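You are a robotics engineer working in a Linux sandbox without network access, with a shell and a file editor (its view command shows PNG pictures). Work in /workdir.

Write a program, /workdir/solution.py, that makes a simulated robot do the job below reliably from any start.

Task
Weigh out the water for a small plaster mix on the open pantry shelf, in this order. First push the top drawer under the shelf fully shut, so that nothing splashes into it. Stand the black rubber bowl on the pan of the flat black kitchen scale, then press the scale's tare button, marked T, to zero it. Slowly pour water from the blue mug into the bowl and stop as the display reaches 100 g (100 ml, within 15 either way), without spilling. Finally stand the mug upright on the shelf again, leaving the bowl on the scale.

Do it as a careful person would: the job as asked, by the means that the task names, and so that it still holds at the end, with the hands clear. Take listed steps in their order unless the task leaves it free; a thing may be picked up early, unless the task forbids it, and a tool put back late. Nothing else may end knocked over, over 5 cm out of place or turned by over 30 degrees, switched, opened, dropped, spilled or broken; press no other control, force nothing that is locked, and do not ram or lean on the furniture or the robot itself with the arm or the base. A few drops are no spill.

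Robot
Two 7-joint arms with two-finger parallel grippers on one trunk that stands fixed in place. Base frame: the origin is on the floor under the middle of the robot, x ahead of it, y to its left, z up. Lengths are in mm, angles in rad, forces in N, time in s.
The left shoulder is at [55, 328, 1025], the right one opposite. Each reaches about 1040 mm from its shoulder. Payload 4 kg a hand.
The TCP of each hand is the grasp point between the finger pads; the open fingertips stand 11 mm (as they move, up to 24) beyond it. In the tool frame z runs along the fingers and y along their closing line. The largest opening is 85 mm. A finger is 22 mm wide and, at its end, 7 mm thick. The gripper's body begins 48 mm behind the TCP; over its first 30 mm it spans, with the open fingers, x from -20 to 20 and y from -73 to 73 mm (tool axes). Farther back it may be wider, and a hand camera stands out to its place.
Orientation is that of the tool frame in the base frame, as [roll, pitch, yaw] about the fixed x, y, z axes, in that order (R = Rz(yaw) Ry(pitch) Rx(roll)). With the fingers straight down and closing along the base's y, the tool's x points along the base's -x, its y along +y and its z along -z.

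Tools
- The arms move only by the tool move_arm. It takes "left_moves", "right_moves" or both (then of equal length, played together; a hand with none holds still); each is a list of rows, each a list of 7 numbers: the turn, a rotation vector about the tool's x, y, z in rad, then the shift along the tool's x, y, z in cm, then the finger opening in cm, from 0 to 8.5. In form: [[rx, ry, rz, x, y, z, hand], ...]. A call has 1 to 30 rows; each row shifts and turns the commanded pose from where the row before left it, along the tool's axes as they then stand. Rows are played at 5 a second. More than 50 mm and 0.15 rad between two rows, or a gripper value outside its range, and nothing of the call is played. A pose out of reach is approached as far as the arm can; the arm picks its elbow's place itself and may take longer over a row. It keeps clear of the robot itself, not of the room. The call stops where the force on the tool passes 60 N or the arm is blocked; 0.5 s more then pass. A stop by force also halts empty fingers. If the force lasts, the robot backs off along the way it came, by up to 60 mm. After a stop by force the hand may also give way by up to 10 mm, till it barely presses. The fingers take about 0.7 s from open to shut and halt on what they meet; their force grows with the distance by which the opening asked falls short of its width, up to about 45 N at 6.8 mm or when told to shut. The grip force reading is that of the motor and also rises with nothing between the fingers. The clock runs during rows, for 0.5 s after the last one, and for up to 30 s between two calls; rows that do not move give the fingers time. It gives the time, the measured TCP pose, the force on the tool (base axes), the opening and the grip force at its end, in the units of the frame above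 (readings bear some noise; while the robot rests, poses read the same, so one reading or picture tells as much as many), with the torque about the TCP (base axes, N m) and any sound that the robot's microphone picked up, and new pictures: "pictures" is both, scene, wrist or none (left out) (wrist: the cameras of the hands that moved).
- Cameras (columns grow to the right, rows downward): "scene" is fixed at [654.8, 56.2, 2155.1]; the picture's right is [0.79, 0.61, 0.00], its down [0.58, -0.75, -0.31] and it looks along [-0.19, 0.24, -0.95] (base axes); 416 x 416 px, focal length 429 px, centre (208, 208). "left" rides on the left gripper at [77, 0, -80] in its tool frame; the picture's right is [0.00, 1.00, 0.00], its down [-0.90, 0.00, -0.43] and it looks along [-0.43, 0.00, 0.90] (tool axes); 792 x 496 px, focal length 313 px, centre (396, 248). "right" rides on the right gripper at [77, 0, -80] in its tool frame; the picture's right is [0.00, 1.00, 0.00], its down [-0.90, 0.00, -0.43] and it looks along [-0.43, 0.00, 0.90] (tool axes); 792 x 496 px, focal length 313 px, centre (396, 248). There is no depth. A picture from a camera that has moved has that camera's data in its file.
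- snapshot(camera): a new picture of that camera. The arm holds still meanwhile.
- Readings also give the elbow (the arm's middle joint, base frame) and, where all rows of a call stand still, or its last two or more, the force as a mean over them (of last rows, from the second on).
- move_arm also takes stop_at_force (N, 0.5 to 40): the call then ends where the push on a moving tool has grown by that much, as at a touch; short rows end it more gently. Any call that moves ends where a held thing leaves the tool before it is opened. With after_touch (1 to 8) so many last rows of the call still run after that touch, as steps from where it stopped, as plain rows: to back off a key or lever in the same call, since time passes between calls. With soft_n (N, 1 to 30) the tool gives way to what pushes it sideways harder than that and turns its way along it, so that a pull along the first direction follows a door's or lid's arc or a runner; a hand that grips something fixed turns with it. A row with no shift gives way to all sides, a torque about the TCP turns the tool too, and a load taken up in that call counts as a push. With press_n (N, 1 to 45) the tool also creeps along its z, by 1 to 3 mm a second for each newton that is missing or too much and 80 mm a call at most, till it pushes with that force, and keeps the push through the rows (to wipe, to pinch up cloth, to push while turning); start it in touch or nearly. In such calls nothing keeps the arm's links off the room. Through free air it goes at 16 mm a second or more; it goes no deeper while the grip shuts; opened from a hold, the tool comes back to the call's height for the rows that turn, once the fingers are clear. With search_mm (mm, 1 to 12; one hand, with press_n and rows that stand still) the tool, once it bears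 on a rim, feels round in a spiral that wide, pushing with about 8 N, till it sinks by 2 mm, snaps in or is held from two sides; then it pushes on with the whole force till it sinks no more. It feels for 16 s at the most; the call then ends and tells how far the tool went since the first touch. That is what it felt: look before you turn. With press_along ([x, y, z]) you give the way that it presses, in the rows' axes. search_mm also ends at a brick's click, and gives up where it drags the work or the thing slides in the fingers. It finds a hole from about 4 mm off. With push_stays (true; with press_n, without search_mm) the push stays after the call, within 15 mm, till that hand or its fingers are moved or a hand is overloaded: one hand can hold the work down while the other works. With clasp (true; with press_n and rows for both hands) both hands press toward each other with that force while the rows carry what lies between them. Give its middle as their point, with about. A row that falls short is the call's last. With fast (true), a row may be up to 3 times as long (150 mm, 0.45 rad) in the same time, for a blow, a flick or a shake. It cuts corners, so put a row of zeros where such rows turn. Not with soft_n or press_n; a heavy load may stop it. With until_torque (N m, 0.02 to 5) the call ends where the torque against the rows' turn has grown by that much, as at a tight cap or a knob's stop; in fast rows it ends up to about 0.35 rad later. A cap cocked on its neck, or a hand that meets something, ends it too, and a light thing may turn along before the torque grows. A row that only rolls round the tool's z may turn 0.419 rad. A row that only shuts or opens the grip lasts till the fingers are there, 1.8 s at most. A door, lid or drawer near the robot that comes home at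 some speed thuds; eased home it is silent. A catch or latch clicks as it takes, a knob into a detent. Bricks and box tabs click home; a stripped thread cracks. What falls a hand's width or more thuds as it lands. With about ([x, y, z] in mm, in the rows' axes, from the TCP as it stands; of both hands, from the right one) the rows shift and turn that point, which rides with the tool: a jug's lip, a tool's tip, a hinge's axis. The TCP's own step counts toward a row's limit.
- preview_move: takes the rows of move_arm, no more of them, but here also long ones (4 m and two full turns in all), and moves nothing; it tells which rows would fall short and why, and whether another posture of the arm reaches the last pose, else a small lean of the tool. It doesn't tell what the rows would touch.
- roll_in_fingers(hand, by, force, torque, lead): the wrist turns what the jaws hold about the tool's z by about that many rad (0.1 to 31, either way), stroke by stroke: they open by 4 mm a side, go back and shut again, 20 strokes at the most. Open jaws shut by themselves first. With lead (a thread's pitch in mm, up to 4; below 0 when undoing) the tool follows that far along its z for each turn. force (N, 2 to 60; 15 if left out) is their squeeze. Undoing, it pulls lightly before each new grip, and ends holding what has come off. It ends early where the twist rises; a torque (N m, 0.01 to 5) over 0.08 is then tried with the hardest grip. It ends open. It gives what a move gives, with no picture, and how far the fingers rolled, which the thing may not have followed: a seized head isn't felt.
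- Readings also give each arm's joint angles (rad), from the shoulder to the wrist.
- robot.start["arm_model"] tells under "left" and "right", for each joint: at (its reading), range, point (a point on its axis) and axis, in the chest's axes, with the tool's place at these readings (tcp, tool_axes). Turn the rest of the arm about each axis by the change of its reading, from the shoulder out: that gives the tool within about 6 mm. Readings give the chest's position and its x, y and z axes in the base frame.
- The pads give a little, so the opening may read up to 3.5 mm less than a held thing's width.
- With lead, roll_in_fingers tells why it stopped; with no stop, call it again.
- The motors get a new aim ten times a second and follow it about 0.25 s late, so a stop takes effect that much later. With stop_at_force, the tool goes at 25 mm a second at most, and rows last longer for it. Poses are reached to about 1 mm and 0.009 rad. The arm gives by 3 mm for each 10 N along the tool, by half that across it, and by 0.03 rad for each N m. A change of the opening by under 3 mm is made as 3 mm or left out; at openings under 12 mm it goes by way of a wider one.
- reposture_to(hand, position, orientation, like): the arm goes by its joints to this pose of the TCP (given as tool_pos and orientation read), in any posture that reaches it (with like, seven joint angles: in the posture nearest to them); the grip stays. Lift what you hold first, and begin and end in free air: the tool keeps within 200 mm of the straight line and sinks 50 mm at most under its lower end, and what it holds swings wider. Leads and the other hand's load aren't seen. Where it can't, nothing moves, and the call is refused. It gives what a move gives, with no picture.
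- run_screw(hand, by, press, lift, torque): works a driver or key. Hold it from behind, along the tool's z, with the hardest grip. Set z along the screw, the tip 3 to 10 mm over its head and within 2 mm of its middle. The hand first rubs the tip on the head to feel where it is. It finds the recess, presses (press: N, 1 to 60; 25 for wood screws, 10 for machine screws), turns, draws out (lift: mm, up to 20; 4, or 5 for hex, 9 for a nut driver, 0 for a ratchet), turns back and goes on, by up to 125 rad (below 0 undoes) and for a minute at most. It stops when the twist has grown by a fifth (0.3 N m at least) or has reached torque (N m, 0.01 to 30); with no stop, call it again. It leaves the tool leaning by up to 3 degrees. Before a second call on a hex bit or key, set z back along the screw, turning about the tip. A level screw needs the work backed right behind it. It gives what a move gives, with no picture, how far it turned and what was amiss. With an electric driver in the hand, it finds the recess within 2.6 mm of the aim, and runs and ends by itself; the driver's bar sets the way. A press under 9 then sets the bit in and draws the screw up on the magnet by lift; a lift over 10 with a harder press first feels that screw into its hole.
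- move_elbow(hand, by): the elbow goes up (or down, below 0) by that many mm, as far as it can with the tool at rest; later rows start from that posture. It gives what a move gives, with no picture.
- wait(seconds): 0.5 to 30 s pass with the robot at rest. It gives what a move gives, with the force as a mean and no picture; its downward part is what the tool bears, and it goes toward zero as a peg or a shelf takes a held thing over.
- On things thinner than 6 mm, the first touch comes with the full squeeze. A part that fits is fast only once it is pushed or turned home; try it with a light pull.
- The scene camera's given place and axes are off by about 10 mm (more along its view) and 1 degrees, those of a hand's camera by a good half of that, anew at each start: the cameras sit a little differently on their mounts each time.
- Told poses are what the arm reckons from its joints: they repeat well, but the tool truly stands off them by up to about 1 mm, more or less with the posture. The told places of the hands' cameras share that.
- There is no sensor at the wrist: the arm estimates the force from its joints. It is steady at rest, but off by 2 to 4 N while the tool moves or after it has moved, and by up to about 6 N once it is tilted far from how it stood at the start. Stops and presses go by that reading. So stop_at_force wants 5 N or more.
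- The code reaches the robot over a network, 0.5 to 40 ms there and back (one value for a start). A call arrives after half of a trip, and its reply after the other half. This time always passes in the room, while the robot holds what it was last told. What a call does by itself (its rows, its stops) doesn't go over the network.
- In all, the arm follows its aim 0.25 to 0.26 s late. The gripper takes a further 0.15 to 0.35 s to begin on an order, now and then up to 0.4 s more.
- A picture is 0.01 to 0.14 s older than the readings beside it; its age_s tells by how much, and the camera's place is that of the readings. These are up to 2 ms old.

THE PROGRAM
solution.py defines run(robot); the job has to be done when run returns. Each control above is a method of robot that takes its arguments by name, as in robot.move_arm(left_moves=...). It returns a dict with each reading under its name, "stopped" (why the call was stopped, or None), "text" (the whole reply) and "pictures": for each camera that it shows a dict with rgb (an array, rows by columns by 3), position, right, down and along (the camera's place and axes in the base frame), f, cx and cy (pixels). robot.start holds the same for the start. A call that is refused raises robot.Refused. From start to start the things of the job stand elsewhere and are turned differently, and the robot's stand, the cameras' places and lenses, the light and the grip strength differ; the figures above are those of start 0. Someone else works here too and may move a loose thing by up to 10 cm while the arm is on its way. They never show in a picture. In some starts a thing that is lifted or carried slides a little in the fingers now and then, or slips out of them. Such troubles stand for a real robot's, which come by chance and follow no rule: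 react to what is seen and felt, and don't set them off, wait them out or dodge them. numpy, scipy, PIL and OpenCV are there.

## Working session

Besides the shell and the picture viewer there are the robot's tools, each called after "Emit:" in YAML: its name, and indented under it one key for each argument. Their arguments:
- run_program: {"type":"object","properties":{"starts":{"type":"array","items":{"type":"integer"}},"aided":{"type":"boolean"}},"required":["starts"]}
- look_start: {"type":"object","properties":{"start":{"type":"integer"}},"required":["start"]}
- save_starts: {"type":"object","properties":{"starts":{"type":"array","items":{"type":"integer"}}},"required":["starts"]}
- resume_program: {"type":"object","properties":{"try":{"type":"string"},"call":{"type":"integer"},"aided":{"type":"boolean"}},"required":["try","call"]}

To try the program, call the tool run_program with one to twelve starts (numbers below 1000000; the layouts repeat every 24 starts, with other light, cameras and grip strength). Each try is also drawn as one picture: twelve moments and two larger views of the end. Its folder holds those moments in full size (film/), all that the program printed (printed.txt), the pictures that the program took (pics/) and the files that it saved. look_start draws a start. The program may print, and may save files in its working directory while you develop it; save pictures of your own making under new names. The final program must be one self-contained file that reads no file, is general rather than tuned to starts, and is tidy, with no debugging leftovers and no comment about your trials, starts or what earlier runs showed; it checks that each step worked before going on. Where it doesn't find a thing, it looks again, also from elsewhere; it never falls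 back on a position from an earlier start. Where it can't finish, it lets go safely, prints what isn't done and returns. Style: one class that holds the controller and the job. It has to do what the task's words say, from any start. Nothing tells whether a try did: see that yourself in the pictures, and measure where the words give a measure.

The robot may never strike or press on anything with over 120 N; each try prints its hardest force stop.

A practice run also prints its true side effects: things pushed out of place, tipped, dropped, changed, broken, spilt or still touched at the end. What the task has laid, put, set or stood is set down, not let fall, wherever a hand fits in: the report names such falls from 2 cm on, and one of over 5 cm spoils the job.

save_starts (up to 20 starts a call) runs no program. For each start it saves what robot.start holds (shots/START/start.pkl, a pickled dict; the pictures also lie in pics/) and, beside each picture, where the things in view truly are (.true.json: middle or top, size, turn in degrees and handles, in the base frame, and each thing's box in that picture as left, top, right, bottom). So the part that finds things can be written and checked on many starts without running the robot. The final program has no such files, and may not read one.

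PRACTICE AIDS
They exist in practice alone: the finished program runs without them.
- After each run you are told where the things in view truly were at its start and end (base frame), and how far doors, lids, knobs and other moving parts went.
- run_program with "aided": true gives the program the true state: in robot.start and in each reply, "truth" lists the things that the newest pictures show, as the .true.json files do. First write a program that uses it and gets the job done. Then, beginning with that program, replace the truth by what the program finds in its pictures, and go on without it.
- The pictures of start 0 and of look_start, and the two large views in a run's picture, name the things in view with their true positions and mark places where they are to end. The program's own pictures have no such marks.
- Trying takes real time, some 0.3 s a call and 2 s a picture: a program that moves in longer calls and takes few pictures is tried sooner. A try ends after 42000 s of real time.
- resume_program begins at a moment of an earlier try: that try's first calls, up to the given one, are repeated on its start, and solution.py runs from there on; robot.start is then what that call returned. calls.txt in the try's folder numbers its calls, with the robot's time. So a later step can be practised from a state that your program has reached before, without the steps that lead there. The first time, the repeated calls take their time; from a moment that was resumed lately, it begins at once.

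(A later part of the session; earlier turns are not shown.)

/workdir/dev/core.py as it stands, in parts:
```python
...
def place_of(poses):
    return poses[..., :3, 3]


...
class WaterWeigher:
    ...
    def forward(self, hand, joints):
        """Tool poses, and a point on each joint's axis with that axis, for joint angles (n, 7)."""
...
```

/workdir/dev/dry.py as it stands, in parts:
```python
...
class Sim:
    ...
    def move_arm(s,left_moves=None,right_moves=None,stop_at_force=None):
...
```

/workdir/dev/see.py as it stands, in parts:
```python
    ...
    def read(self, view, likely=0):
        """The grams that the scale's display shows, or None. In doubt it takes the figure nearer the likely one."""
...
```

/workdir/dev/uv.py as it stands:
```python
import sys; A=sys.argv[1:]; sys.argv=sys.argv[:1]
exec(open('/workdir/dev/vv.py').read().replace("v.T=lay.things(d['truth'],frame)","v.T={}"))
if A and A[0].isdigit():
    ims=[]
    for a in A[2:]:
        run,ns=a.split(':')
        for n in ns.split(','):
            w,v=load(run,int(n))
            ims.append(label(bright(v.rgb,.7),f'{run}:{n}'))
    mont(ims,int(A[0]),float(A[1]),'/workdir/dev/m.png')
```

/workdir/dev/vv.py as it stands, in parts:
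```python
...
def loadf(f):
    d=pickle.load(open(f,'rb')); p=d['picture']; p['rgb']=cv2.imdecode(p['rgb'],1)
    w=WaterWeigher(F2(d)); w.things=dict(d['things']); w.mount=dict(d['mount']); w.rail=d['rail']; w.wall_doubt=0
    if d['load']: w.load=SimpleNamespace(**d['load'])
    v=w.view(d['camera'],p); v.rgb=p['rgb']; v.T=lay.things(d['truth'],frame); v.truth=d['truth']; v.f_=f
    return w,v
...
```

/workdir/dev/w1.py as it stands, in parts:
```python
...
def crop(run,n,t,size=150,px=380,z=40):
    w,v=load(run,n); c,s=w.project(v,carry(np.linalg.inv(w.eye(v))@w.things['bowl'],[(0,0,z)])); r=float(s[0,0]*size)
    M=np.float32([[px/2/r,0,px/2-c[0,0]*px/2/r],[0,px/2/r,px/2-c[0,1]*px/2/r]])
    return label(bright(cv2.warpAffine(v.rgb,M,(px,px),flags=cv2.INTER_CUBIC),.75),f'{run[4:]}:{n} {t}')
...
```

Emit:
run_program:
  starts: [77,84,94,61,28,7]

```text
start 77: the program ran to its end; ended at 105 s after 48 calls; force stops 0; side effects: none; picture: runs/026_start77/film.png
truly, at the start (base frame, mm): top pantry drawer middle [718.0, 15.0, 805.0], slid to 100.0 (shut 0.0, open 430.0); rubber bowl middle [784.0, -47.0, 1064.0], turned -169.0 degrees; kitchen scale pan top [728.0, 149.0, 1052.0], turned -90.0 degrees; mug middle [791.0, 441.0, 1081.0], turned -50.0 degrees; pantry shelf top [796.0, 29.0, 1034.0], turned -90.0 degrees; kitchen scale middle [710.0, 149.0, 1043.0], turned -90.0 degrees
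truly, at the end (base frame, mm): top pantry drawer middle [818.0, 15.0, 805.0], slid to -0.0 (shut 0.0, open 430.0); rubber bowl middle [784.0, -47.0, 1064.0], turned -169.0 degrees; kitchen scale pan top [728.0, 149.0, 1052.0], turned -90.0 degrees; kitchen scale tare button middle [624.0, 94.0, 1053.0], slid to -0.0 (shut 0.0, open 2.0); mug middle [791.0, 441.0, 1081.0], turned -50.0 degrees; pantry shelf top [796.0, 29.0, 1034.0], turned -90.0 degrees
truly, parts that move: top pantry drawer slides from 0 (shut) to 430 (open) mm: 100 at the start, -0 to 100 on the way, -0 at the end; kitchen scale tare button slides from 0 (shut) to 2 (open) mm: -0 at the start, -0 to -0 on the way, -0 at the end
not done: stand the bowl on the scale
not done: tare the scale
not done: pour 100 g of water
the display last showed 0 g

start 84: the program ran to its end; ended at 108 s after 49 calls; force stops 0; side effects: none; picture: runs/026_start84/film.png
truly, at the start (base frame, mm): top pantry drawer middle [768.0, -35.0, 805.0], slid to 100.0 (shut 0.0, open 430.0); rubber bowl middle [779.0, -268.0, 1064.0], turned -80.0 degrees; kitchen scale pan top [778.0, 142.0, 1052.0], turned -90.0 degrees; mug middle [911.0, 423.0, 1081.0], turned 112.0 degrees; pantry shelf top [846.0, -21.0, 1034.0], turned -90.0 degrees; kitchen scale middle [760.0, 142.0, 1043.0], turned -90.0 degrees
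truly, at the end (base frame, mm): top pantry drawer middle [868.0, -35.0, 805.0], slid to -0.0 (shut 0.0, open 430.0); rubber bowl middle [779.0, -268.0, 1064.0], turned -80.0 degrees; kitchen scale pan top [778.0, 142.0, 1052.0], turned -90.0 degrees; kitchen scale tare button middle [674.0, 87.0, 1053.0], slid to -0.0 (shut 0.0, open 2.0); mug middle [911.0, 423.0, 1081.0], turned 112.0 degrees; pantry shelf top [846.0, -21.0, 1034.0], turned -90.0 degrees
truly, parts that move: top pantry drawer slides from 0 (shut) to 430 (open) mm: 100 at the start, -0 to 100 on the way, -0 at the end; kitchen scale tare button slides from 0 (shut) to 2 (open) mm: -0 at the start, -0 to -0 on the way, -0 at the end
not done: stand the bowl on the scale
not done: tare the scale
not done: pour 100 g of water
the display last showed 0 g

start 94: the program ran to its end; ended at 102 s after 52 calls; force stops 0; side effects: none; picture: runs/026_start94/film.png
truly, at the start (base frame, mm): top pantry drawer middle [718.0, -85.0, 805.0], slid to 100.0 (shut 0.0, open 430.0); rubber bowl middle [694.0, -277.0, 1064.0], turned 177.0 degrees; kitchen scale pan top [635.0, -70.0, 1052.0], turned -90.0 degrees; mug middle [621.0, 285.0, 1081.0], turned 53.0 degrees; pantry shelf top [796.0, -71.0, 1034.0], turned -90.0 degrees; kitchen scale middle [617.0, -70.0, 1043.0], turned -90.0 degrees
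truly, at the end (base frame, mm): top pantry drawer middle [818.0, -85.0, 805.0], slid to -0.0 (shut 0.0, open 430.0); rubber bowl middle [694.0, -277.0, 1064.0], turned 177.0 degrees; kitchen scale pan top [635.0, -70.0, 1052.0], turned -90.0 degrees; kitchen scale tare button middle [531.0, -125.0, 1053.0], slid to -0.0 (shut 0.0, open 2.0); mug middle [621.0, 285.0, 1081.0], turned 53.0 degrees; pantry shelf top [796.0, -71.0, 1034.0], turned -90.0 degrees
truly, parts that move: top pantry drawer slides from 0 (shut) to 430 (open) mm: 100 at the start, -0 to 100 on the way, -0 at the end; kitchen scale tare button slides from 0 (shut) to 2 (open) mm: -0 at the start, -0 to -0 on the way, -0 at the end
setback: it found no way there; nothing moved
not done: stand the bowl on the scale
not done: tare the scale
not done: pour 100 g of water
the display last showed 0 g

start 61: the program ran to its end; ended at 98 s after 45 calls; force stops 0; side effects: none; picture: runs/026_start61/film.png
truly, at the start (base frame, mm): top pantry drawer middle [718.0, 65.0, 805.0], slid to 100.0 (shut 0.0, open 430.0); rubber bowl middle [655.0, -189.0, 1064.0], turned 156.0 degrees; kitchen scale pan top [635.0, 80.0, 1052.0], turned -90.0 degrees; kitchen scale tare button middle [531.0, 25.0, 1053.0], slid to -0.0 (shut 0.0, open 2.0); mug middle [688.0, 347.0, 1081.0], turned -77.0 degrees; pantry shelf top [796.0, 79.0, 1034.0], turned -90.0 degrees; kitchen scale middle [617.0, 80.0, 1043.0], turned -90.0 degrees
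truly, at the end (base frame, mm): top pantry drawer middle [818.0, 65.0, 805.0], slid to -0.0 (shut 0.0, open 430.0); rubber bowl middle [655.0, -189.0, 1064.0], turned 156.0 degrees; kitchen scale pan top [635.0, 80.0, 1052.0], turned -90.0 degrees; kitchen scale tare button middle [531.0, 25.0, 1053.0], slid to -0.0 (shut 0.0, open 2.0); mug middle [688.0, 347.0, 1081.0], turned -77.0 degrees; pantry shelf top [796.0, 79.0, 1034.0], turned -90.0 degrees
truly, parts that move: top pantry drawer slides from 0 (shut) to 430 (open) mm: 100 at the start, -0 to 100 on the way, -0 at the end; kitchen scale tare button slides from 0 (shut) to 2 (open) mm: -0 at the start, -0 to -0 on the way, -0 at the end
not done: stand the bowl on the scale
not done: tare the scale
not done: pour 100 g of water
the display last showed 0 g

start 28: the program ran to its end; ended at 98 s after 45 calls; force stops 0; side effects: none; picture: runs/026_start28/film.png
truly, at the start (base frame, mm): top pantry drawer middle [718.0, 65.0, 805.0], slid to 100.0 (shut 0.0, open 430.0); rubber bowl middle [775.0, -295.0, 1064.0], turned -156.0 degrees; kitchen scale pan top [728.0, -115.0, 1052.0], turned -90.0 degrees; kitchen scale tare button middle [624.0, -170.0, 1053.0], slid to -0.0 (shut 0.0, open 2.0); mug middle [683.0, 153.0, 1081.0], turned -168.0 degrees; pantry shelf top [796.0, 79.0, 1034.0], turned -90.0 degrees; kitchen scale middle [710.0, -115.0, 1043.0], turned -90.0 degrees
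truly, at the end (base frame, mm): top pantry drawer middle [818.0, 65.0, 805.0], slid to -0.0 (shut 0.0, open 430.0); rubber bowl middle [775.0, -295.0, 1064.0], turned -156.0 degrees; kitchen scale pan top [728.0, -115.0, 1052.0], turned -90.0 degrees; kitchen scale tare button middle [624.0, -170.0, 1053.0], slid to -0.0 (shut 0.0, open 2.0); mug middle [683.0, 153.0, 1081.0], turned -168.0 degrees; pantry shelf top [796.0, 79.0, 1034.0], turned -90.0 degrees
truly, parts that move: top pantry drawer slides from 0 (shut) to 430 (open) mm: 100 at the start, -0 to 100 on the way, -0 at the end; kitchen scale tare button slides from 0 (shut) to 2 (open) mm: -0 at the start, -0 to -0 on the way, -0 at the end
not done: stand the bowl on the scale
not done: tare the scale
not done: pour 100 g of water
the display last showed 0 g

start 7: the program ran to its end; ended at 87 s after 46 calls; force stops 0; side effects: none; picture: runs/026_start7/film.png
truly, at the start (base frame, mm): top pantry drawer middle [718.0, 65.0, 805.0], slid to 100.0 (shut 0.0, open 430.0); rubber bowl middle [603.0, -293.0, 1064.0], turned -119.0 degrees; kitchen scale pan top [728.0, 46.0, 1052.0], turned -90.0 degrees; mug middle [796.0, 497.0, 1081.0], turned 32.0 degrees; pantry shelf top [796.0, 79.0, 1034.0], turned -90.0 degrees
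truly, at the end (base frame, mm): top pantry drawer middle [818.0, 65.0, 805.0], slid to -0.0 (shut 0.0, open 430.0); rubber bowl middle [603.0, -293.0, 1064.0], turned -119.0 degrees; kitchen scale pan top [728.0, 46.0, 1052.0], turned -90.0 degrees; kitchen scale tare button middle [624.0, -9.0, 1053.0], slid to -0.0 (shut 0.0, open 2.0); mug middle [796.0, 497.0, 1081.0], turned 32.0 degrees; pantry shelf top [796.0, 79.0, 1034.0], turned -90.0 degrees
truly, parts that move: top pantry drawer slides from 0 (shut) to 430 (open) mm: 100 at the start, -0 to 100 on the way, -0 at the end; kitchen scale tare button slides from 0 (shut) to 2 (open) mm: -0 at the start, -0 to -0 on the way, -0 at the end
setback: it found no way there; nothing moved
not done: stand the bowl on the scale
not done: tare the scale
not done: pour 100 g of water
the display last showed 0 g
```

```bash
cd /workdir; grep -h "STRAY\|REFUSED" runs/026_*/log.txt | cut -c1-420; python3 - <<'E'
import glob,numpy as np
np.set_printoptions(precision=2,suppress=True,linewidth=200)
R=[eval(l) for f in sorted(glob.glob('runs/026_*/rep.txt')) for l in open(f)]
off=np.array([np.abs(np.subtract(r[3],r[4])).max() for r in R])
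print(len(R),np.percentile(off,[10,50,75,90,95,99]))
for r,o in zip(R,off):
    if o>0.06: print(r[0],round(r[1],1),np.array(r[3]),np.array(r[4])-r[3])
E
```

```text
[   99| 52.6]   STRAY right 4.6s [ 0.64 -0.41  0.83  1.55  0.62  1.33 -0.53] -> [ 0.81 -0.38  0.39  1.67  0.68  1.09 -1.11] got [ 0.77 -0.38  0.38  1.67  0.65  1.08 -1.09] other [-0.61 -0.39  0.09  1.74  0.14  0.76 -0.11] time: 57.2|left_tool_pos: [351.8, 625.4, 1330.1]|left_orientation: [3.142, -1.047, 0.785]|left_ft_force: [5.8, -3.7, -0.3]|left_ft_torque: [0.39, 0.34, 0.81]|left_grip_width: 85.1|left_grip_force: 0
[  160| 80.0]   STRAY right 7.5s [ 1.14 -0.   -0.21  1.29  1.21  1.45 -2.12] -> [ 0.87 -0.74 -0.34  0.82  0.95  1.64 -1.8 ] got [-0.23 -0.53  1.    0.86 -1.14  1.74 -0.92] other [-0.61 -0.39  0.09  1.74  0.14  0.76 -0.11] time: 87.5|left_tool_pos: [351.8, 625.2, 1330.1]|left_orientation: [3.142, -1.047, 0.785]|left_ft_force: [3.5, -1.7, 0.2]|left_ft_torque: [0.1, 0.24, 0.56]|left_grip_width: 85.1|left_grip_force: 0.1
[  171| 87.5]   STRAY right 7.0s [-0.23 -0.53  1.    0.86 -1.14  1.74 -0.92] -> [ 0.96 -0.71  0.21  1.23  1.14  1.49 -1.36] got [ 0.9  -0.69  0.24  1.23  1.07  1.44 -1.33] other [-0.61 -0.39  0.09  1.74  0.14  0.76 -0.11] time: 94.5|left_tool_pos: [351.8, 625.3, 1330.1]|left_orientation: [3.142, -1.047, 0.785]|left_ft_force: [6.0, -2.0, -0.7]|left_ft_torque: [0.26, 0.37, 0.75]|left_grip_width: 85.1|left_grip_force: 0
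[  100| 51.7]   STRAY right 4.9s [ 0.27 -0.26  0.73  1.54  0.35  1.21 -0.31] -> [ 0.5  -0.6   0.51  1.63 -0.08  0.58 -0.04] got [ 0.49 -0.6   0.51  1.63 -0.1   0.58 -0.03] other [ 0.02 -0.44  0.36  1.73  0.65  0.88 -0.56] time: 56.6|left_tool_pos: [362.3, 625.1, 1329.9]|left_orientation: [-3.138, -1.046, 0.778]|left_ft_force: [-0.3, 1.7, 0.6]|left_ft_torque: [-0.44, -0.06, -0.04]|left_grip_width: 85.1|left_grip_force
[  110| 56.6]   STRAY right 6.5s [ 0.49 -0.6   0.51  1.63 -0.1   0.58 -0.03] -> [ 0.73 -0.94  0.29  1.72 -0.52 -0.05  0.22] got [-0.87 -0.46  0.41  1.72 -2.15  1.38  0.72] other [ 0.02 -0.44  0.36  1.73  0.65  0.88 -0.56] time: 63.1|left_tool_pos: [362.3, 625.1, 1329.9]|left_orientation: [-3.138, -1.046, 0.778]|left_ft_force: [-0.3, 1.3, 0.4]|left_ft_torque: [-0.32, 0.04, 0.02]|left_grip_width: 85.1|left_grip_force: 
[  121| 63.1]   STRAY right 6.7s [-0.87 -0.46  0.41  1.72 -2.15  1.38  0.72] -> [ 0.92 -0.31  0.09  1.66 -0.85 -0.54  0.38] got [ 0.87 -0.31  0.05  1.66 -0.85 -0.52  0.36] other [ 0.02 -0.44  0.36  1.73  0.65  0.88 -0.56] time: 69.8|left_tool_pos: [362.4, 625.1, 1329.9]|left_orientation: [-3.138, -1.046, 0.778]|left_ft_force: [-0.3, 1.4, 0.1]|left_ft_torque: [-0.29, -0.01, -0.04]|left_grip_width: 85.1|left_grip_force
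[   93| 49.4]   STRAY right 4.7s [ 0.83 -0.65  0.52  1.74  1.21  1.37 -0.96] -> [ 0.93 -0.42 -0.15  1.74  1.71  1.26 -1.48] got [ 0.88 -0.43 -0.17  1.74  1.69  1.23 -1.48] other [-0.29 -0.4   0.23  1.73  0.4   0.79 -0.36] time: 54.1|left_tool_pos: [361.9, 624.9, 1330.1]|left_orientation: [3.133, -1.049, 0.789]|left_ft_force: [0.3, -0.3, -0.4]|left_ft_torque: [-0.15, 0.44, -0.23]|left_grip_width: 85.1|left_grip_force:
[  138| 74.9]   REFUSED right [ 0.86  0.39 -0.45  2.19  1.09  1.61 -2.01] -> [ 0.66  0.06 -0.37  2.42  0.59  1.79 -1.45] other [-0.3  -0.4   0.23  1.73  0.4   0.79 -0.36] it found no way there; nothing moved
[  102| 52.4]   STRAY right 8.1s [ 0.55 -0.07 -0.64  1.47  0.89  1.36 -1.23] -> [ 0.41 -0.56 -0.24  1.15  1.57  1.52 -1.32] got [-2.03 -0.47  0.33  1.16 -1.45  1.44  0.01] other [ 0.63 -0.61  0.5   1.74  1.09  1.23 -0.87] time: 60.5|left_tool_pos: [351.9, 628.3, 1329.8]|left_orientation: [-3.14, -1.045, 0.784]|left_ft_force: [0.8, 0.1, 1.1]|left_ft_torque: [-0.29, 0.22, 0.13]|left_grip_width: 85.1|left_grip_force: 0.
[  116| 60.5]   STRAY right 8.5s [-2.03 -0.47  0.33  1.16 -1.45  1.44  0.01] -> [ 0.44 -0.51  0.29  1.39  1.3   1.26 -1.05] got [ 0.38 -0.5   0.28  1.38  1.25  1.23 -1.04] other [ 0.63 -0.61  0.5   1.74  1.09  1.23 -0.87] time: 69.0|left_tool_pos: [351.8, 628.4, 1329.8]|left_orientation: [-3.14, -1.045, 0.784]|left_ft_force: [0.8, 0.4, 0.6]|left_ft_torque: [-0.3, 0.13, 0.25]|left_grip_width: 85.1|left_grip_force: 0.1
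[  113| 59.5]   STRAY left 5.2s [-0.26 -0.23  0.39  1.63  0.25  0.69 -0.19] -> [ 0.03 -0.27 -0.01  1.81 -0.32 -0.04 -0.12] got [ 0.02 -0.27 -0.02  1.81 -0.22 -0.04 -0.22] other [ 0.18 -0.28  0.66  1.62  0.55  0.75 -0.44] time: 64.7|left_tool_pos: [572.1, 309.2, 1459.8]|left_orientation: [1.414, -1.128, 1.683]|left_ft_force: [-0.2, 1.2, -3.8]|left_ft_torque: [0.04, -0.7, -0.36]|left_grip_width: 85.1|left_grip_force: 0
[  172| 87.7]   STRAY left 7.4s [ 1.03  0.01 -0.28  1.7  -1.48 -1.48  0.96] -> [ 1.3  -0.63  0.06  1.29 -1.55 -1.64  1.41] got [-0.38 -0.5   0.19  1.3  -0.2   0.87 -0.84] other [ 0.18 -0.28  0.65  1.62  0.55  0.75 -0.44] time: 95.1|left_tool_pos: [347.5, 505.5, 1587.3]|left_orientation: [1.663, -0.501, 1.911]|left_ft_force: [0.5, 2.2, -2.5]|left_ft_torque: [0.08, -0.47, -0.42]|left_grip_width: 84.9|left_grip_force: 0
[  185| 95.1]   STRAY left 8.8s [-0.38 -0.5   0.19  1.3  -0.2   0.87 -0.84] -> [ 1.   -0.56  0.43  1.46 -1.84 -1.32  1.9 ] got [ 0.97 -0.55  0.43  1.46 -1.86 -1.3   1.9 ] other [ 0.18 -0.28  0.65  1.62  0.55  0.75 -0.44] time: 103.9|left_tool_pos: [423.1, 560.2, 1479.1]|left_orientation: [2.176, -1.071, 1.606]|left_ft_force: [0.3, 2.4, -3.8]|left_ft_torque: [0.02, -0.61, -0.42]|left_grip_width: 84.9|left_grip_force: 
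[  110| 58.9]   STRAY left 5.0s [-1.13 -0.17 -0.25  1.52 -0.1   1.18  0.1 ] -> [-0.38 -0.2  -0.05  1.75 -0.4   0.93  0.42] got [-0.36 -0.2  -0.04  1.75 -0.4   0.92  0.41] other [ 0.14 -0.46  0.4   1.73  0.73  0.92 -0.63] time: 63.9|left_tool_pos: [490.6, 373.8, 1220.7]|left_orientation: [2.985, -0.752, 0.106]|left_ft_force: [1.0, 1.6, -2.2]|left_ft_torque: [-0.39, 0.03, -0.22]|left_grip_width: 85.1|left_grip_force: 0
[  166| 93.5]   REFUSED left [ 1.16  0.39 -0.3   1.47 -1.51 -1.56  0.7 ] -> [ 0.99 -0.15 -0.37  1.35 -1.49 -1.67  0.73] other [ 0.14 -0.46  0.4   1.73  0.73  0.92 -0.63] it found no way there; nothing moved
167 [0.01 0.03 0.05 0.08 0.11 2.24]
left 2.8 [-1.62  0.01 -0.59  1.2  -0.08  1.61 -1.32] [-0.16  0.01 -0.16 -0.    0.   -0.   -0.  ]
right 2.8 [-1.63  0.03 -0.56  1.24 -0.08  1.53 -1.22] [-0.13  0.01 -0.15 -0.    0.01 -0.   -0.01]
right 2.4 [ 0.9   0.12 -0.38  1.3   1.    1.41 -1.28] [-0.05  0.01 -0.07 -0.01  0.02  0.02 -0.01]
right 7.5 [ 0.87 -0.74 -0.34  0.82  0.95  1.64 -1.8 ] [-1.09  0.22  1.34  0.04 -2.09  0.1   0.88]
right 7.0 [ 0.96 -0.71  0.21  1.23  1.14  1.49 -1.36] [-0.07  0.01  0.03 -0.   -0.07 -0.05  0.03]
right 2.0 [ 1.56 -0.29  0.6   1.61  0.83  1.96 -0.99] [-0.11  0.02 -0.06  0.   -0.02 -0.03  0.03]
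right 2.5 [ 1.88  0.1   0.78  1.34  0.83  1.28 -1.17] [-0.06  0.   -0.07 -0.01  0.    0.01  0.  ]
right 2.8 [ 1.28 -0.61  0.49  1.76  0.63  1.74 -0.77] [-0.06  0.02 -0.   -0.   -0.03 -0.03  0.05]
right 6.5 [ 0.73 -0.94  0.29  1.72 -0.52 -0.05  0.22] [-1.6   0.48  0.12 -0.   -1.62  1.43  0.49]
right 2.6 [ 1.06  0.01 -0.05  1.64 -1.99 -1.39  1.71] [-0.08 -0.   -0.08 -0.   -0.    0.01  0.  ]
right 2.1 [ 0.75 -0.03 -0.    1.84  1.03  1.87 -1.3 ] [-0.22  0.   -0.21 -0.   -0.   -0.01  0.01]
right 2.3 [ 0.7  -0.16  0.45  1.78  0.99  1.96 -1.13] [-0.07  0.01 -0.06 -0.   -0.01 -0.02  0.01]
left 1.6 [ 0.7  -0.63  0.5   1.74  1.14  1.29 -0.91] [-0.07  0.02 -0.   -0.   -0.05 -0.06  0.03]
right 8.1 [ 0.41 -0.56 -0.24  1.15  1.57  1.52 -1.32] [-2.44  0.09  0.57  0.01 -3.02 -0.08  1.33]
right 4.5 [ 0.67 -0.45  0.35  1.77  1.03  0.88 -1.34] [-0.07  0.01 -0.03 -0.   -0.04 -0.03  0.02]
left 2.8 [-1.6   0.14 -1.06  1.23  0.19  1.55  0.66] [ 0.08 -0.02  0.12  0.   -0.04 -0.01  0.03]
left 2.8 [-1.69  0.09 -0.98  1.33  0.11  1.15 -0.06] [ 0.08 -0.01  0.1   0.   -0.02 -0.    0.01]
left 2.1 [-1.41  0.1  -0.79  1.29  0.3   1.55 -0.19] [-0.05  0.   -0.06  0.    0.01 -0.   -0.01]
right 2.0 [ 0.3  -0.43  0.42  1.45  0.6   1.13 -0.84] [-0.06  0.01 -0.01 -0.   -0.05 -0.02  0.03]
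left 5.2 [ 0.03 -0.27 -0.01  1.81 -0.32 -0.04 -0.12] [-0.01  0.   -0.01  0.    0.1  -0.   -0.11]
left 2.6 [ 1.11  0.01 -0.2   1.7  -1.48 -1.48  0.96] [-0.08  0.   -0.08 -0.01 -0.   -0.    0.  ]
left 7.4 [ 1.3  -0.63  0.06  1.29 -1.55 -1.64  1.41] [-1.67  0.14  0.12  0.01  1.35  2.51 -2.25]
left 2.7 [-2.03 -0.15 -1.11  1.37 -0.16  1.9  -1.98] [ 0.08  0.02  0.05  0.    0.02 -0.01 -0.03]
left 2.7 [-2.1   0.03 -0.84  1.41  0.01  1.93 -1.32] [ 0.08 -0.    0.09 -0.   -0.    0.    0.  ]
left 1.9 [-1.31 -0.17 -0.38  1.52 -0.15  1.17  0.14] [-0.08 -0.   -0.06 -0.   -0.02  0.    0.02]
left 2.7 [-1.28 -0.21 -1.15  1.85  1.27  1.96 -0.82] [-0.06 -0.03 -0.02 -0.   -0.02 -0.04  0.02]
left 1.9 [-1.28 -0.19 -1.75  1.56  1.02  1.63 -0.99] [ 0.03 -0.04  0.08 -0.   -0.04 -0.04  0.03]
left 2.8 [-1.15 -0.05 -1.71  1.65  0.72  1.58 -0.97] [ 0.04 -0.03  0.08 -0.   -0.03 -0.02  0.04]
left 1.9 [-1.04  0.08 -1.09  2.03  0.69  1.87 -0.78] [-0.07  0.01 -0.08 -0.    0.    0.01 -0.02]
left 2.8 [ 1.01 -0.37  0.06  1.54 -1.68 -1.65  1.39] [-0.08 -0.   -0.04  0.   -0.03  0.04  0.01]
```

```bash
cd /workdir; cat > dev/t10.py <<'E'
import sys; sys.argv=sys.argv[:1]
exec(open('/workdir/dev/uv.py').read())
np.set_printoptions(precision=2,suppress=True,linewidth=220)
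rows=[]
for f in sorted(glob.glob('/workdir/runs/026_*/rep.txt')):
    w,v=loadf(f.replace('rep.txt','view001.pkl'))
    for l in open(f):
        h,t,q0,like,q,o=eval(l)
        tool,P,_=w.forward(h,np.array([like,q]))
        s=1 if h=='left' else -1
        rows.append((np.abs(np.subtract(like,q)).max(),h,t,np.array(like),P[0,3]*(1,s,1),P[0,5]*(1,s,1),place_of(tool[0])*(1,s,1),P[1,3]*(1,s,1)))
for r in rows:
    if r[0]>.3: print('STRAY',r[1],r[3],'elbow',r[4].round(),'wrist',r[5].round(),'tcp',r[6].round(),'got elbow',r[7].round())
ok=[r for r in rows if r[0]<.3]
for key,name in ((lambda r:r[4][0],'x'),(lambda r:r[4][1],'y'),(lambda r:r[3][1],'q2')):
    print(name)
    for r in sorted(ok,key=key)[:7]: print('  ',r[1],r[3],'elbow',r[4].round(),'wrist',r[5].round(),round(r[0],2))
E
python3 dev/t10.py
```

```text
STRAY right [ 0.87 -0.74 -0.34  0.82  0.95  1.64 -1.8 ] elbow [-121.  552. 1333.] wrist [-174.  487. 1636.] tcp [ 131.  440. 1652.] got elbow [-144.  292. 1391.]
STRAY right [ 0.73 -0.94  0.29  1.72 -0.52 -0.05  0.22] elbow [-189.  561. 1274.] wrist [  25.  479. 1489.] tcp [ 236.  417. 1707.] got elbow [ -65.  192. 1402.]
STRAY right [ 0.41 -0.56 -0.24  1.15  1.57  1.52 -1.32] elbow [-144.  425. 1380.] wrist [ -22.  291. 1637.] tcp [ 162.  534. 1689.] got elbow [ 138.  159. 1402.]
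STRAY left [ 1.3  -0.63  0.06  1.29 -1.55 -1.64  1.41] elbow [  -2.  571. 1364.] wrist [  62.  389. 1612.] tcp [ 348.  506. 1587.] got elbow [-127.  261. 1395.]
x
   right [ 0.5  -0.6   0.51  1.63 -0.08  0.58 -0.04] elbow [-143.  448. 1374.] wrist [ 137.  463. 1516.] 0.02
   left [ 0.7  -0.63  0.5   1.74  1.14  1.29 -0.91] elbow [-124.  494. 1366.] wrist [ 162.  439. 1485.] 0.07
   right [ 0.44 -0.51  0.29  1.39  1.3   1.26 -1.05] elbow [-123.  423. 1392.] wrist [ 121.  399. 1589.] 0.06
   right [ 0.13 -0.46  0.4   1.73  0.74  0.92 -0.63] elbow [-121.  360. 1403.] wrist [ 173.  436. 1485.] 0.01
   left [ 0.02 -0.44  0.36  1.73  0.66  0.88 -0.57] elbow [-117.  340. 1407.] wrist [ 172.  435. 1485.] 0.01
   left [-0.61 -0.5  -0.76  1.59 -0.15  0.92 -0.23] elbow [-111.  218. 1393.] wrist [ 180.  153. 1493.] 0.02
   right [ 0.4  -0.46  0.12  1.44  0.76  1.79 -0.18] elbow [-110.  408. 1402.] wrist [ 141.  335. 1578.] 0.03
y
   right [ 1.3   0.95 -0.31  1.55 -1.52 -1.51  0.68] elbow [ 155.    3. 1271.] wrist [ 105. -196. 1033.] 0.02
   left [ 1.29  0.95 -0.32  1.57 -1.5  -1.5   0.68] elbow [ 161.    5. 1273.] wrist [ 110. -192. 1033.] 0.02
   right [ 1.31  0.75 -0.2   1.75  1.47  1.26 -2.44] elbow [ 140.   57. 1335.] wrist [ 123. -137. 1088.] 0.01
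   right [ 1.16  0.71 -0.6   1.53 -2.13 -1.3   1.29] elbow [ 176.   82. 1345.] wrist [  88. -175. 1187.] 0.01
   right [ 1.16  0.69 -0.34  1.93  1.57  1.31 -2.55] elbow [ 172.   86. 1349.] wrist [ 132.  -84. 1088.] 0.01
   right [ 1.05  0.73 -0.55  1.95  1.6   1.46 -2.57] elbow [ 205.   91. 1339.] wrist [ 119.  -77. 1088.] 0.02
   left [ 1.48  0.53 -0.02  1.85 -1.44 -0.94  0.92] elbow [  85.  120. 1389.] wrist [  91.  -97. 1162.] 0.01
q2
   right [ 1.2  -0.84  0.65  1.76  0.33  1.72  1.36] elbow [ -45.  623. 1308.] wrist [ 200.  491. 1454.] 0.01
   left [ 0.96 -0.71  0.48  1.75 -1.85 -1.52  2.14] elbow [ -91.  558. 1345.] wrist [ 162.  436. 1485.] 0.01
   right [ 0.96 -0.71  0.21  1.23  1.14  1.49 -1.36] elbow [ -91.  556. 1346.] wrist [  42.  462. 1614.] 0.07
   right [ 0.97 -0.7   0.51  1.74 -1.85 -1.49  2.13] elbow [ -86.  554. 1350.] wrist [ 173.  436. 1485.] 0.05
   right [ 1.06 -0.67  0.76  1.64  1.33  1.34 -0.91] elbow [ -61.  558. 1357.] wrist [ 219.  492. 1485.] 0.02
   right [ 1.2  -0.66  0.92  1.57  0.36  1.96  1.32] elbow [ -25.  571. 1360.] wrist [ 261.  516. 1479.] 0.01
   right [ 0.87 -0.66  0.52  1.74  1.23  1.4  -0.97] elbow [-100.  529. 1359.] wrist [ 173.  436. 1485.] 0.03
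```

```bash
cd /workdir; cat >> dev/t10.py <<'E'
S=np.array([55,330,1025.])
def perp(e,wr):
    u=(wr-S)/np.linalg.norm(wr-S); p=(e-S)-((e-S)@u)*u; return p
print('perp')
for r in sorted(rows,key=lambda r:perp(r[4],r[5])[2])[:22]: print('STRAY' if r[0]>.3 else '     ',r[1],r[3],'perp',perp(r[4],r[5]).round(),'wrist',r[5].round(),'tcp',r[6].round(),round(r[0],2))
print('high')
for r in sorted(rows,key=lambda r:-r[6][2])[:14]: print('STRAY' if r[0]>.3 else '     ',r[1],r[3],'perp',perp(r[4],r[5]).round(),'wrist',r[5].round(),'tcp',r[6].round(),round(r[0],2))
for h,a,b in (('right',[0.86,0.39,-0.45,2.19,1.09,1.61,-2.01],[0.66,0.06,-0.37,2.42,0.59,1.79,-1.45]),('left',[1.16,0.39,-0.3,1.47,-1.51,-1.56,0.7],[0.99,-0.15,-0.37,1.35,-1.49,-1.67,0.73])):
    tool,P,_=w.forward(h,np.linspace(a,b,4))
    print(h); print(np.hstack([P[:,3],P[:,5],place_of(tool)]).round())
E
python3 dev/t10.py | sed -n '/^perp/,$p'
```

```text
perp
STRAY right [ 0.73 -0.94  0.29  1.72 -0.52 -0.05  0.22] perp [-224.  132.  -57.] wrist [  25.  479. 1489.] tcp [ 236.  417. 1707.] 1.62
STRAY right [ 0.87 -0.74 -0.34  0.82  0.95  1.64 -1.8 ] perp [-42. 130. -49.] wrist [-174.  487. 1636.] tcp [ 131.  440. 1652.] 2.09
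      right [ 0.96 -0.71  0.21  1.23  1.14  1.49 -1.36] perp [-139.  146.  -36.] wrist [  42.  462. 1614.] tcp [ 323.  563. 1533.] 0.07
STRAY left [ 1.3  -0.63  0.06  1.29 -1.55 -1.64  1.41] perp [-62. 205. -20.] wrist [  62.  389. 1612.] tcp [ 348.  506. 1587.] 2.51
STRAY right [ 0.41 -0.56 -0.24  1.15  1.57  1.52 -1.32] perp [-153.  119.  -12.] wrist [ -22.  291. 1637.] tcp [ 162.  534. 1689.] 3.02
      right [ 1.2  -0.84  0.65  1.76  0.33  1.72  1.36] perp [-197.  185.   -3.] wrist [ 200.  491. 1454.] tcp [ 259.  393. 1167.] 0.01
      right [ 0.81 -0.56 -0.06  1.49  0.91  1.83 -1.28] perp [-153.  185.   13.] wrist [  64.  299. 1570.] tcp [ 278.  421. 1382.] 0.05
      left [ 0.96 -0.71  0.48  1.75 -1.85 -1.52  2.14] perp [-217.  158.   15.] wrist [ 162.  436. 1485.] tcp [ 352.  625. 1330.] 0.01
      right [ 0.44 -0.51  0.29  1.39  1.3   1.26 -1.05] perp [-219.   50.   20.] wrist [ 121.  399. 1589.] tcp [ 294.  652. 1545.] 0.06
      right [ 0.97 -0.7   0.51  1.74 -1.85 -1.49  2.13] perp [-218.  154.   20.] wrist [ 173.  436. 1485.] tcp [ 362.  626. 1330.] 0.05
      left [ 1.   -0.56  0.43  1.46 -1.84 -1.32  1.9 ] perp [-183.  146.   22.] wrist [ 173.  397. 1563.] tcp [ 423.  560. 1479.] 0.03
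      left [ 0.65 -0.52  0.26  1.5   0.9   1.56 -0.84] perp [-214.  107.   29.] wrist [ 146.  365. 1560.] tcp [ 334.  523. 1371.] 0.01
      right [ 0.87 -0.66  0.52  1.74  1.23  1.4  -0.97] perp [-233.  128.   30.] wrist [ 173.  436. 1485.] tcp [ 362.  626. 1330.] 0.03
      right [ 0.4  -0.46  0.12  1.44  0.76  1.79 -0.18] perp [-218.   75.   33.] wrist [ 141.  335. 1578.] tcp [ 263.  504. 1348.] 0.03
      right [ 0.5  -0.6   0.51  1.63 -0.08  0.58 -0.04] perp [-251.   32.   33.] wrist [ 137.  463. 1516.] tcp [ 442.  420. 1491.] 0.02
      right [ 0.83 -0.65  0.52  1.74  1.21  1.37 -0.96] perp [-237.  120.   33.] wrist [ 173.  436. 1485.] tcp [ 362.  626. 1330.] 0.0
      right [ 1.06 -0.67  0.76  1.64  1.33  1.34 -0.91] perp [-222.  123.   36.] wrist [ 219.  492. 1485.] tcp [ 408.  682. 1330.] 0.02
      left [ 0.7  -0.63  0.5   1.74  1.14  1.29 -0.91] perp [-250.   91.   37.] wrist [ 162.  439. 1485.] tcp [ 352.  629. 1330.] 0.07
      right [ 1.28 -0.61  0.49  1.76  0.63  1.74 -0.77] perp [-160.  215.   43.] wrist [ 207.  352. 1480.] tcp [ 312.  390. 1192.] 0.06
      left [-0.71 -0.4  -0.36  1.37  0.19  1.09 -0.25] perp [-206.  -82.   44.] wrist [ 187.  296. 1581.] tcp [ 410.  459. 1441.] 0.02
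      right [ 1.06 -0.49  0.97  1.24  0.32  1.96  1.14] perp [-191.   53.   44.] wrist [ 235.  531. 1569.] tcp [ 293.  491. 1267.] 0.01
      right [ 1.2  -0.66  0.92  1.57  0.36  1.96  1.32] perp [-211.  122.   46.] wrist [ 261.  516. 1479.] tcp [ 246.  461. 1175.] 0.01
high
STRAY right [ 0.73 -0.94  0.29  1.72 -0.52 -0.05  0.22] perp [-224.  132.  -57.] wrist [  25.  479. 1489.] tcp [ 236.  417. 1707.] 1.62
STRAY right [ 0.41 -0.56 -0.24  1.15  1.57  1.52 -1.32] perp [-153.  119.  -12.] wrist [ -22.  291. 1637.] tcp [ 162.  534. 1689.] 3.02
STRAY right [ 0.87 -0.74 -0.34  0.82  0.95  1.64 -1.8 ] perp [-42. 130. -49.] wrist [-174.  487. 1636.] tcp [ 131.  440. 1652.] 2.09
      right [ 0.92 -0.31  0.09  1.66 -0.85 -0.54  0.38] perp [-156.  187.   94.] wrist [ 189.  205. 1494.] tcp [ 439.  112. 1650.] 0.06
STRAY left [ 1.3  -0.63  0.06  1.29 -1.55 -1.64  1.41] perp [-62. 205. -20.] wrist [  62.  389. 1612.] tcp [ 348.  506. 1587.] 2.51
      right [ 0.93 -0.42 -0.15  1.74  1.71  1.26 -1.48] perp [-124.  229.   76.] wrist [  98.  200. 1485.] tcp [ 390.  266. 1565.] 0.05
      right [ 0.44 -0.51  0.29  1.39  1.3   1.26 -1.05] perp [-219.   50.   20.] wrist [ 121.  399. 1589.] tcp [ 294.  652. 1545.] 0.06
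      right [ 0.96 -0.71  0.21  1.23  1.14  1.49 -1.36] perp [-139.  146.  -36.] wrist [  42.  462. 1614.] tcp [ 323.  563. 1533.] 0.07
      left [ 0.33 -0.3  -0.42  1.99 -0.9  -0.77 -0.04] perp [-200.  164.  141.] wrist [ 173.  169. 1380.] tcp [ 455.  126. 1501.] 0.0
      left [ 1.01 -0.37  0.06  1.54 -1.68 -1.65  1.39] perp [-131.  199.   65.] wrist [ 148.  224. 1539.] tcp [ 392.  409. 1491.] 0.08
      right [ 0.5  -0.6   0.51  1.63 -0.08  0.58 -0.04] perp [-251.   32.   33.] wrist [ 137.  463. 1516.] tcp [ 442.  420. 1491.] 0.02
      left [ 1.   -0.56  0.43  1.46 -1.84 -1.32  1.9 ] perp [-183.  146.   22.] wrist [ 173.  397. 1563.] tcp [ 423.  560. 1479.] 0.03
      left [ 0.03 -0.27 -0.01  1.81 -0.32 -0.04 -0.12] perp [-247.   16.  125.] wrist [ 263.  319. 1439.] tcp [ 572.  309. 1459.] 0.11
      left [-0.71 -0.4  -0.36  1.37  0.19  1.09 -0.25] perp [-206.  -82.   44.] wrist [ 187.  296. 1581.] tcp [ 410.  459. 1441.] 0.02
right
[[ 167. -215. 1415.  171.  -31. 1160.  383. -225. 1045.]
 [ 144. -253. 1430.  177.  -70. 1176.  334. -313. 1066.]
 [ 115. -289. 1440.  177. -110. 1189.  269. -385. 1082.]
 [  82. -321. 1445.  172. -148. 1198.  190. -438. 1092.]]
left
[[ 128.  187. 1415.  153. -115. 1331.  460.  -83. 1314.]
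 [ 104.  256. 1437.  143.  -55. 1419.  448.   -2. 1420.]
 [  70.  324. 1445.  119.   17. 1493.  419.   94. 1510.]
 [  29.  388. 1441.   80.   98. 1551.  370.  199. 1580.]]
```

```bash
cd /workdir; sed -n 66,84p runs/025_start84/log.txt | cut -c1-150; grep -n "31[6-9]\.\|32[0-4]\." runs/025_start84/calls.txt; python3 dev/uv.py 2 0.8 025_start84:21,22,61,62; cat dev/ed.py
```

```text
[  405|209.7] == pour
[  406|209.7] PLAN watch_ways right 4.0 [ -22.4 -226.4  126. ] veer 37 dip 30 [16043]
[  406|209.7] PLAN pour_ways left 11.6 [-431.3   74.6   60. ] veer 30 dip 20 [-40, 0]
[  434|227.2]   v20 left mug True (0.68, 0.68) q0.57 [-427.8   76.1    0. ] 
[  435|227.2] PLAN watch_ways right 3.8 [ -44.5 -184.5   87.7] veer 52 dip 30 [13178]
[  435|227.2] PLAN pour_ways left 10.6 [-427.8   76.1   60. ] veer 30 dip 20 [-40, -15]
[  445|232.8]   feel left 12 False [-392.1   26.4   81.8] to go 0.7 F [-2.1, 2.6, -4.4] []
[  447|233.8]   v21 left mug True (0.67, 0.67) q0.58 [-426.6   74.1    0. ] 
[  455|238.3]   feel left 10 False [-425.4   74.7   59.7] to go 1.3 F [-1.6, 0.4, -2.8] []
[  460|239.9]   grip left 76.8 32.6
[  461|239.9] PLAN watch_ways right 3.8 [ -44.5 -184.5   87.7] veer 52 dip 30 [13178]
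[  502|253.2]   v22 right scale True (0.75, 0.74) q0.54 [-161.9  -84.2    0. ] 
[  502|253.2]   v22 right bowl True (0.77, 0.76, 'E', 0.93) q0.6 [-160.7  -66.5   18. ] 
[  502|253.2]   v22 READ 0 (1.0,) tilt 0.0
[  508|255.2]   v23 gauge 0.54 [0.  0.3 1.9] [ 0. -0.  0.] w 76.8 
[  508|255.2] PLAN carry_ways left 7.2 [-317.3   -1.4  160.1] veer 14 dip 20 []
[  532|258.4]   v24 gauge 0.42 [-0.4 -0.1 -0.3] [ 0. -0. -0.] w 76.8 
[  540|260.9]   v25 gauge 0.46 [0.3 0.1 0. ] [ 0. -0. -0.] w 76.8 
[  660|264.3]   v26 gauge 0.48 [-0.  -0.1  0.4] [-0. -0.  0.] w 76.8 
199:199 316.2 s move_arm
200:200 316.2 s snapshot
201:201 317.0 s move_arm
202:202 318.9 s move_arm
203:203 320.0 s move_arm
204:204 323.0 s move_arm
205:205 324.0 s wait
206:206 324.0 s snapshot
def sub(f, a, b, n=1):
    f='/workdir/dev/'+f; s=open(f).read(); assert s.count(a)==n,(f,a,s.count(a)); open(f,'w').write(s.replace(a,b))
def cut(f, a, b, new=''):
    f='/workdir/dev/'+f; s=open(f).read(); i=s.index(a); j=s.index(b,i) if b else len(s); open(f,'w').write(s[:i]+new+s[j:])
```

View /workdir/dev/m.png

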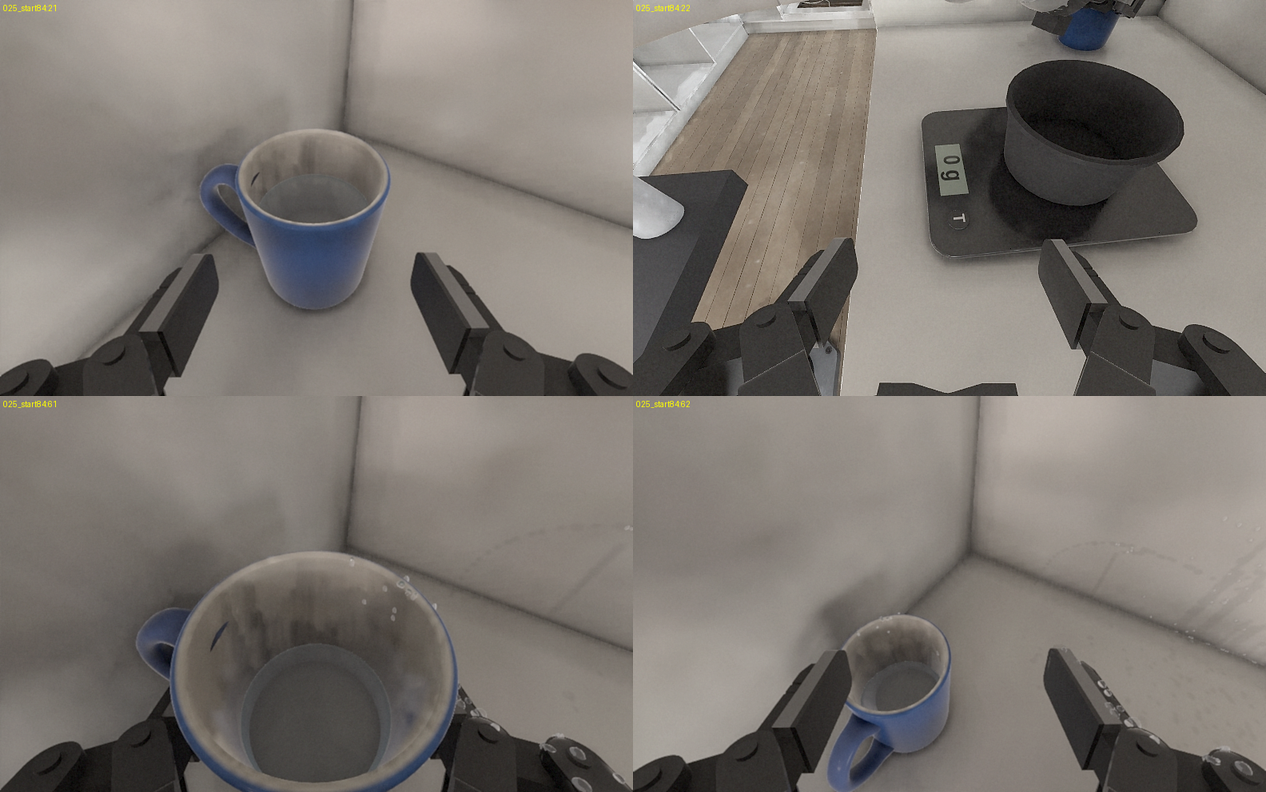

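```bash
cd /workdir; cat > solution.py <<'E'
def run(robot):
    def show(tag, s):
        print(tag, s["left_tool_pos"], s["left_ft_force"], s["left_ft_torque"], s["left_grip_width"], s["left_grip_force"])
    show("start", robot.start)
    robot.snapshot(camera="left")
    show("open", robot.move_arm(left_moves=[[0, 0, 0, 0, 0, 0, 8.5]], pictures="wrist"))
    for k in range(8):
        show(k, robot.move_arm(left_moves=[[0, 0, 0, 0, 0, -0.6 if k < 4 else -1.2, 8.5]], pictures="wrist"))
E
```

```text
(no output)
```

Emit:
resume_program:
  try: "025_start84"
  call: 202

```text
start 84: the program ran to its end; ended at 326 s after 10 calls; force stops 0; side effects: mug is still touched; picture: runs/027_start84/film.png
truly, at the start (base frame, mm): top pantry drawer middle [768.0, -35.0, 805.0], slid to 100.0 (shut 0.0, open 430.0); rubber bowl middle [779.0, -268.0, 1064.0], turned -80.0 degrees; kitchen scale pan top [778.0, 142.0, 1052.0], turned -90.0 degrees; mug middle [911.0, 423.0, 1081.0], turned 112.0 degrees; pantry shelf top [846.0, -21.0, 1034.0], turned -90.0 degrees; kitchen scale middle [760.0, 142.0, 1043.0], turned -90.0 degrees
truly, at the end (base frame, mm): rubber bowl middle [780.0, 144.0, 1082.0], turned -65.0 degrees; kitchen scale pan top [778.0, 142.0, 1052.0], turned -90.0 degrees; kitchen scale tare button middle [674.0, 87.0, 1053.0], slid to -0.0 (shut 0.0, open 2.0); mug middle [874.0, 405.0, 1090.0], turned 152.0 degrees; pantry shelf top [846.0, -21.0, 1034.0], turned -90.0 degrees; kitchen scale middle [760.0, 142.0, 1043.0], turned -90.0 degrees
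truly, parts that move: top pantry drawer slides from 0 (shut) to 430 (open) mm: 100 at the start, -0 to 100 on the way, -0 at the end; kitchen scale tare button slides from 0 (shut) to 2 (open) mm: -0 at the start, -0 to -0 on the way, -0 at the end
start [918.8, 405.8, 1093.8] [-1.2, 3.3, -5.0] [-0.01, -0.38, -0.43] 76.8 32.4
open [919.0, 405.8, 1093.3] [-1.6, 3.5, -6.0] [0.05, -0.62, -0.6] 85.1 0.1
0 [914.0, 402.7, 1095.5] [-1.1, 2.8, -4.9] [-0.08, -0.54, -0.55] 85.1 0.1
1 [908.8, 399.4, 1098.4] [-1.6, 2.8, -4.9] [-0.04, -0.52, -0.69] 85.1 0.0
2 [904.4, 395.9, 1100.0] [-0.8, 3.7, -4.9] [-0.19, -0.48, -0.58] 85.1 0.1
3 [900.3, 393.7, 1102.1] [-0.9, 2.3, -7.1] [0.05, -0.75, -0.42] 85.1 0.1
4 [890.6, 387.7, 1106.1] [-1.6, 3.0, -5.0] [0.01, -0.6, -0.48] 85.1 0.1
5 [880.7, 380.2, 1111.1] [-2.7, 3.5, -5.0] [-0.04, -0.69, -0.57] 85.1 0.0
6 [871.9, 374.6, 1114.3] [-2.6, 3.7, -4.1] [-0.17, -0.58, -0.59] 85.1 0.1
7 [862.3, 367.9, 1118.2] [-1.1, 4.0, -3.7] [-0.41, -0.43, -0.62] 85.1 0.0
```

```bash
cd /workdir; ls runs/027_start84/pics | grep png | tail -14; python3 - <<'E'
import glob
from PIL import Image
import numpy as np
F=sorted(glob.glob('runs/027_start84/pics/*left.png'))[-10:]
ims=[Image.fromarray((255*(np.array(Image.open(f).convert('RGB'))/255.)**.65).astype(np.uint8)).crop((60,130,640,496)).resize((464,293)) for f in F[1:]]
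M=Image.new('RGB',(464*3,293*3))
for i,im in enumerate(ims): M.paste(im,(i%3*464,i//3*293))
M.save('dev/m.png')
E
```

```text
237_left.png
238_left.png
239_left.png
241_left.png
242_left.png
243_left.png
244_left.png
245_left.png
246_left.png
247_left.png
```

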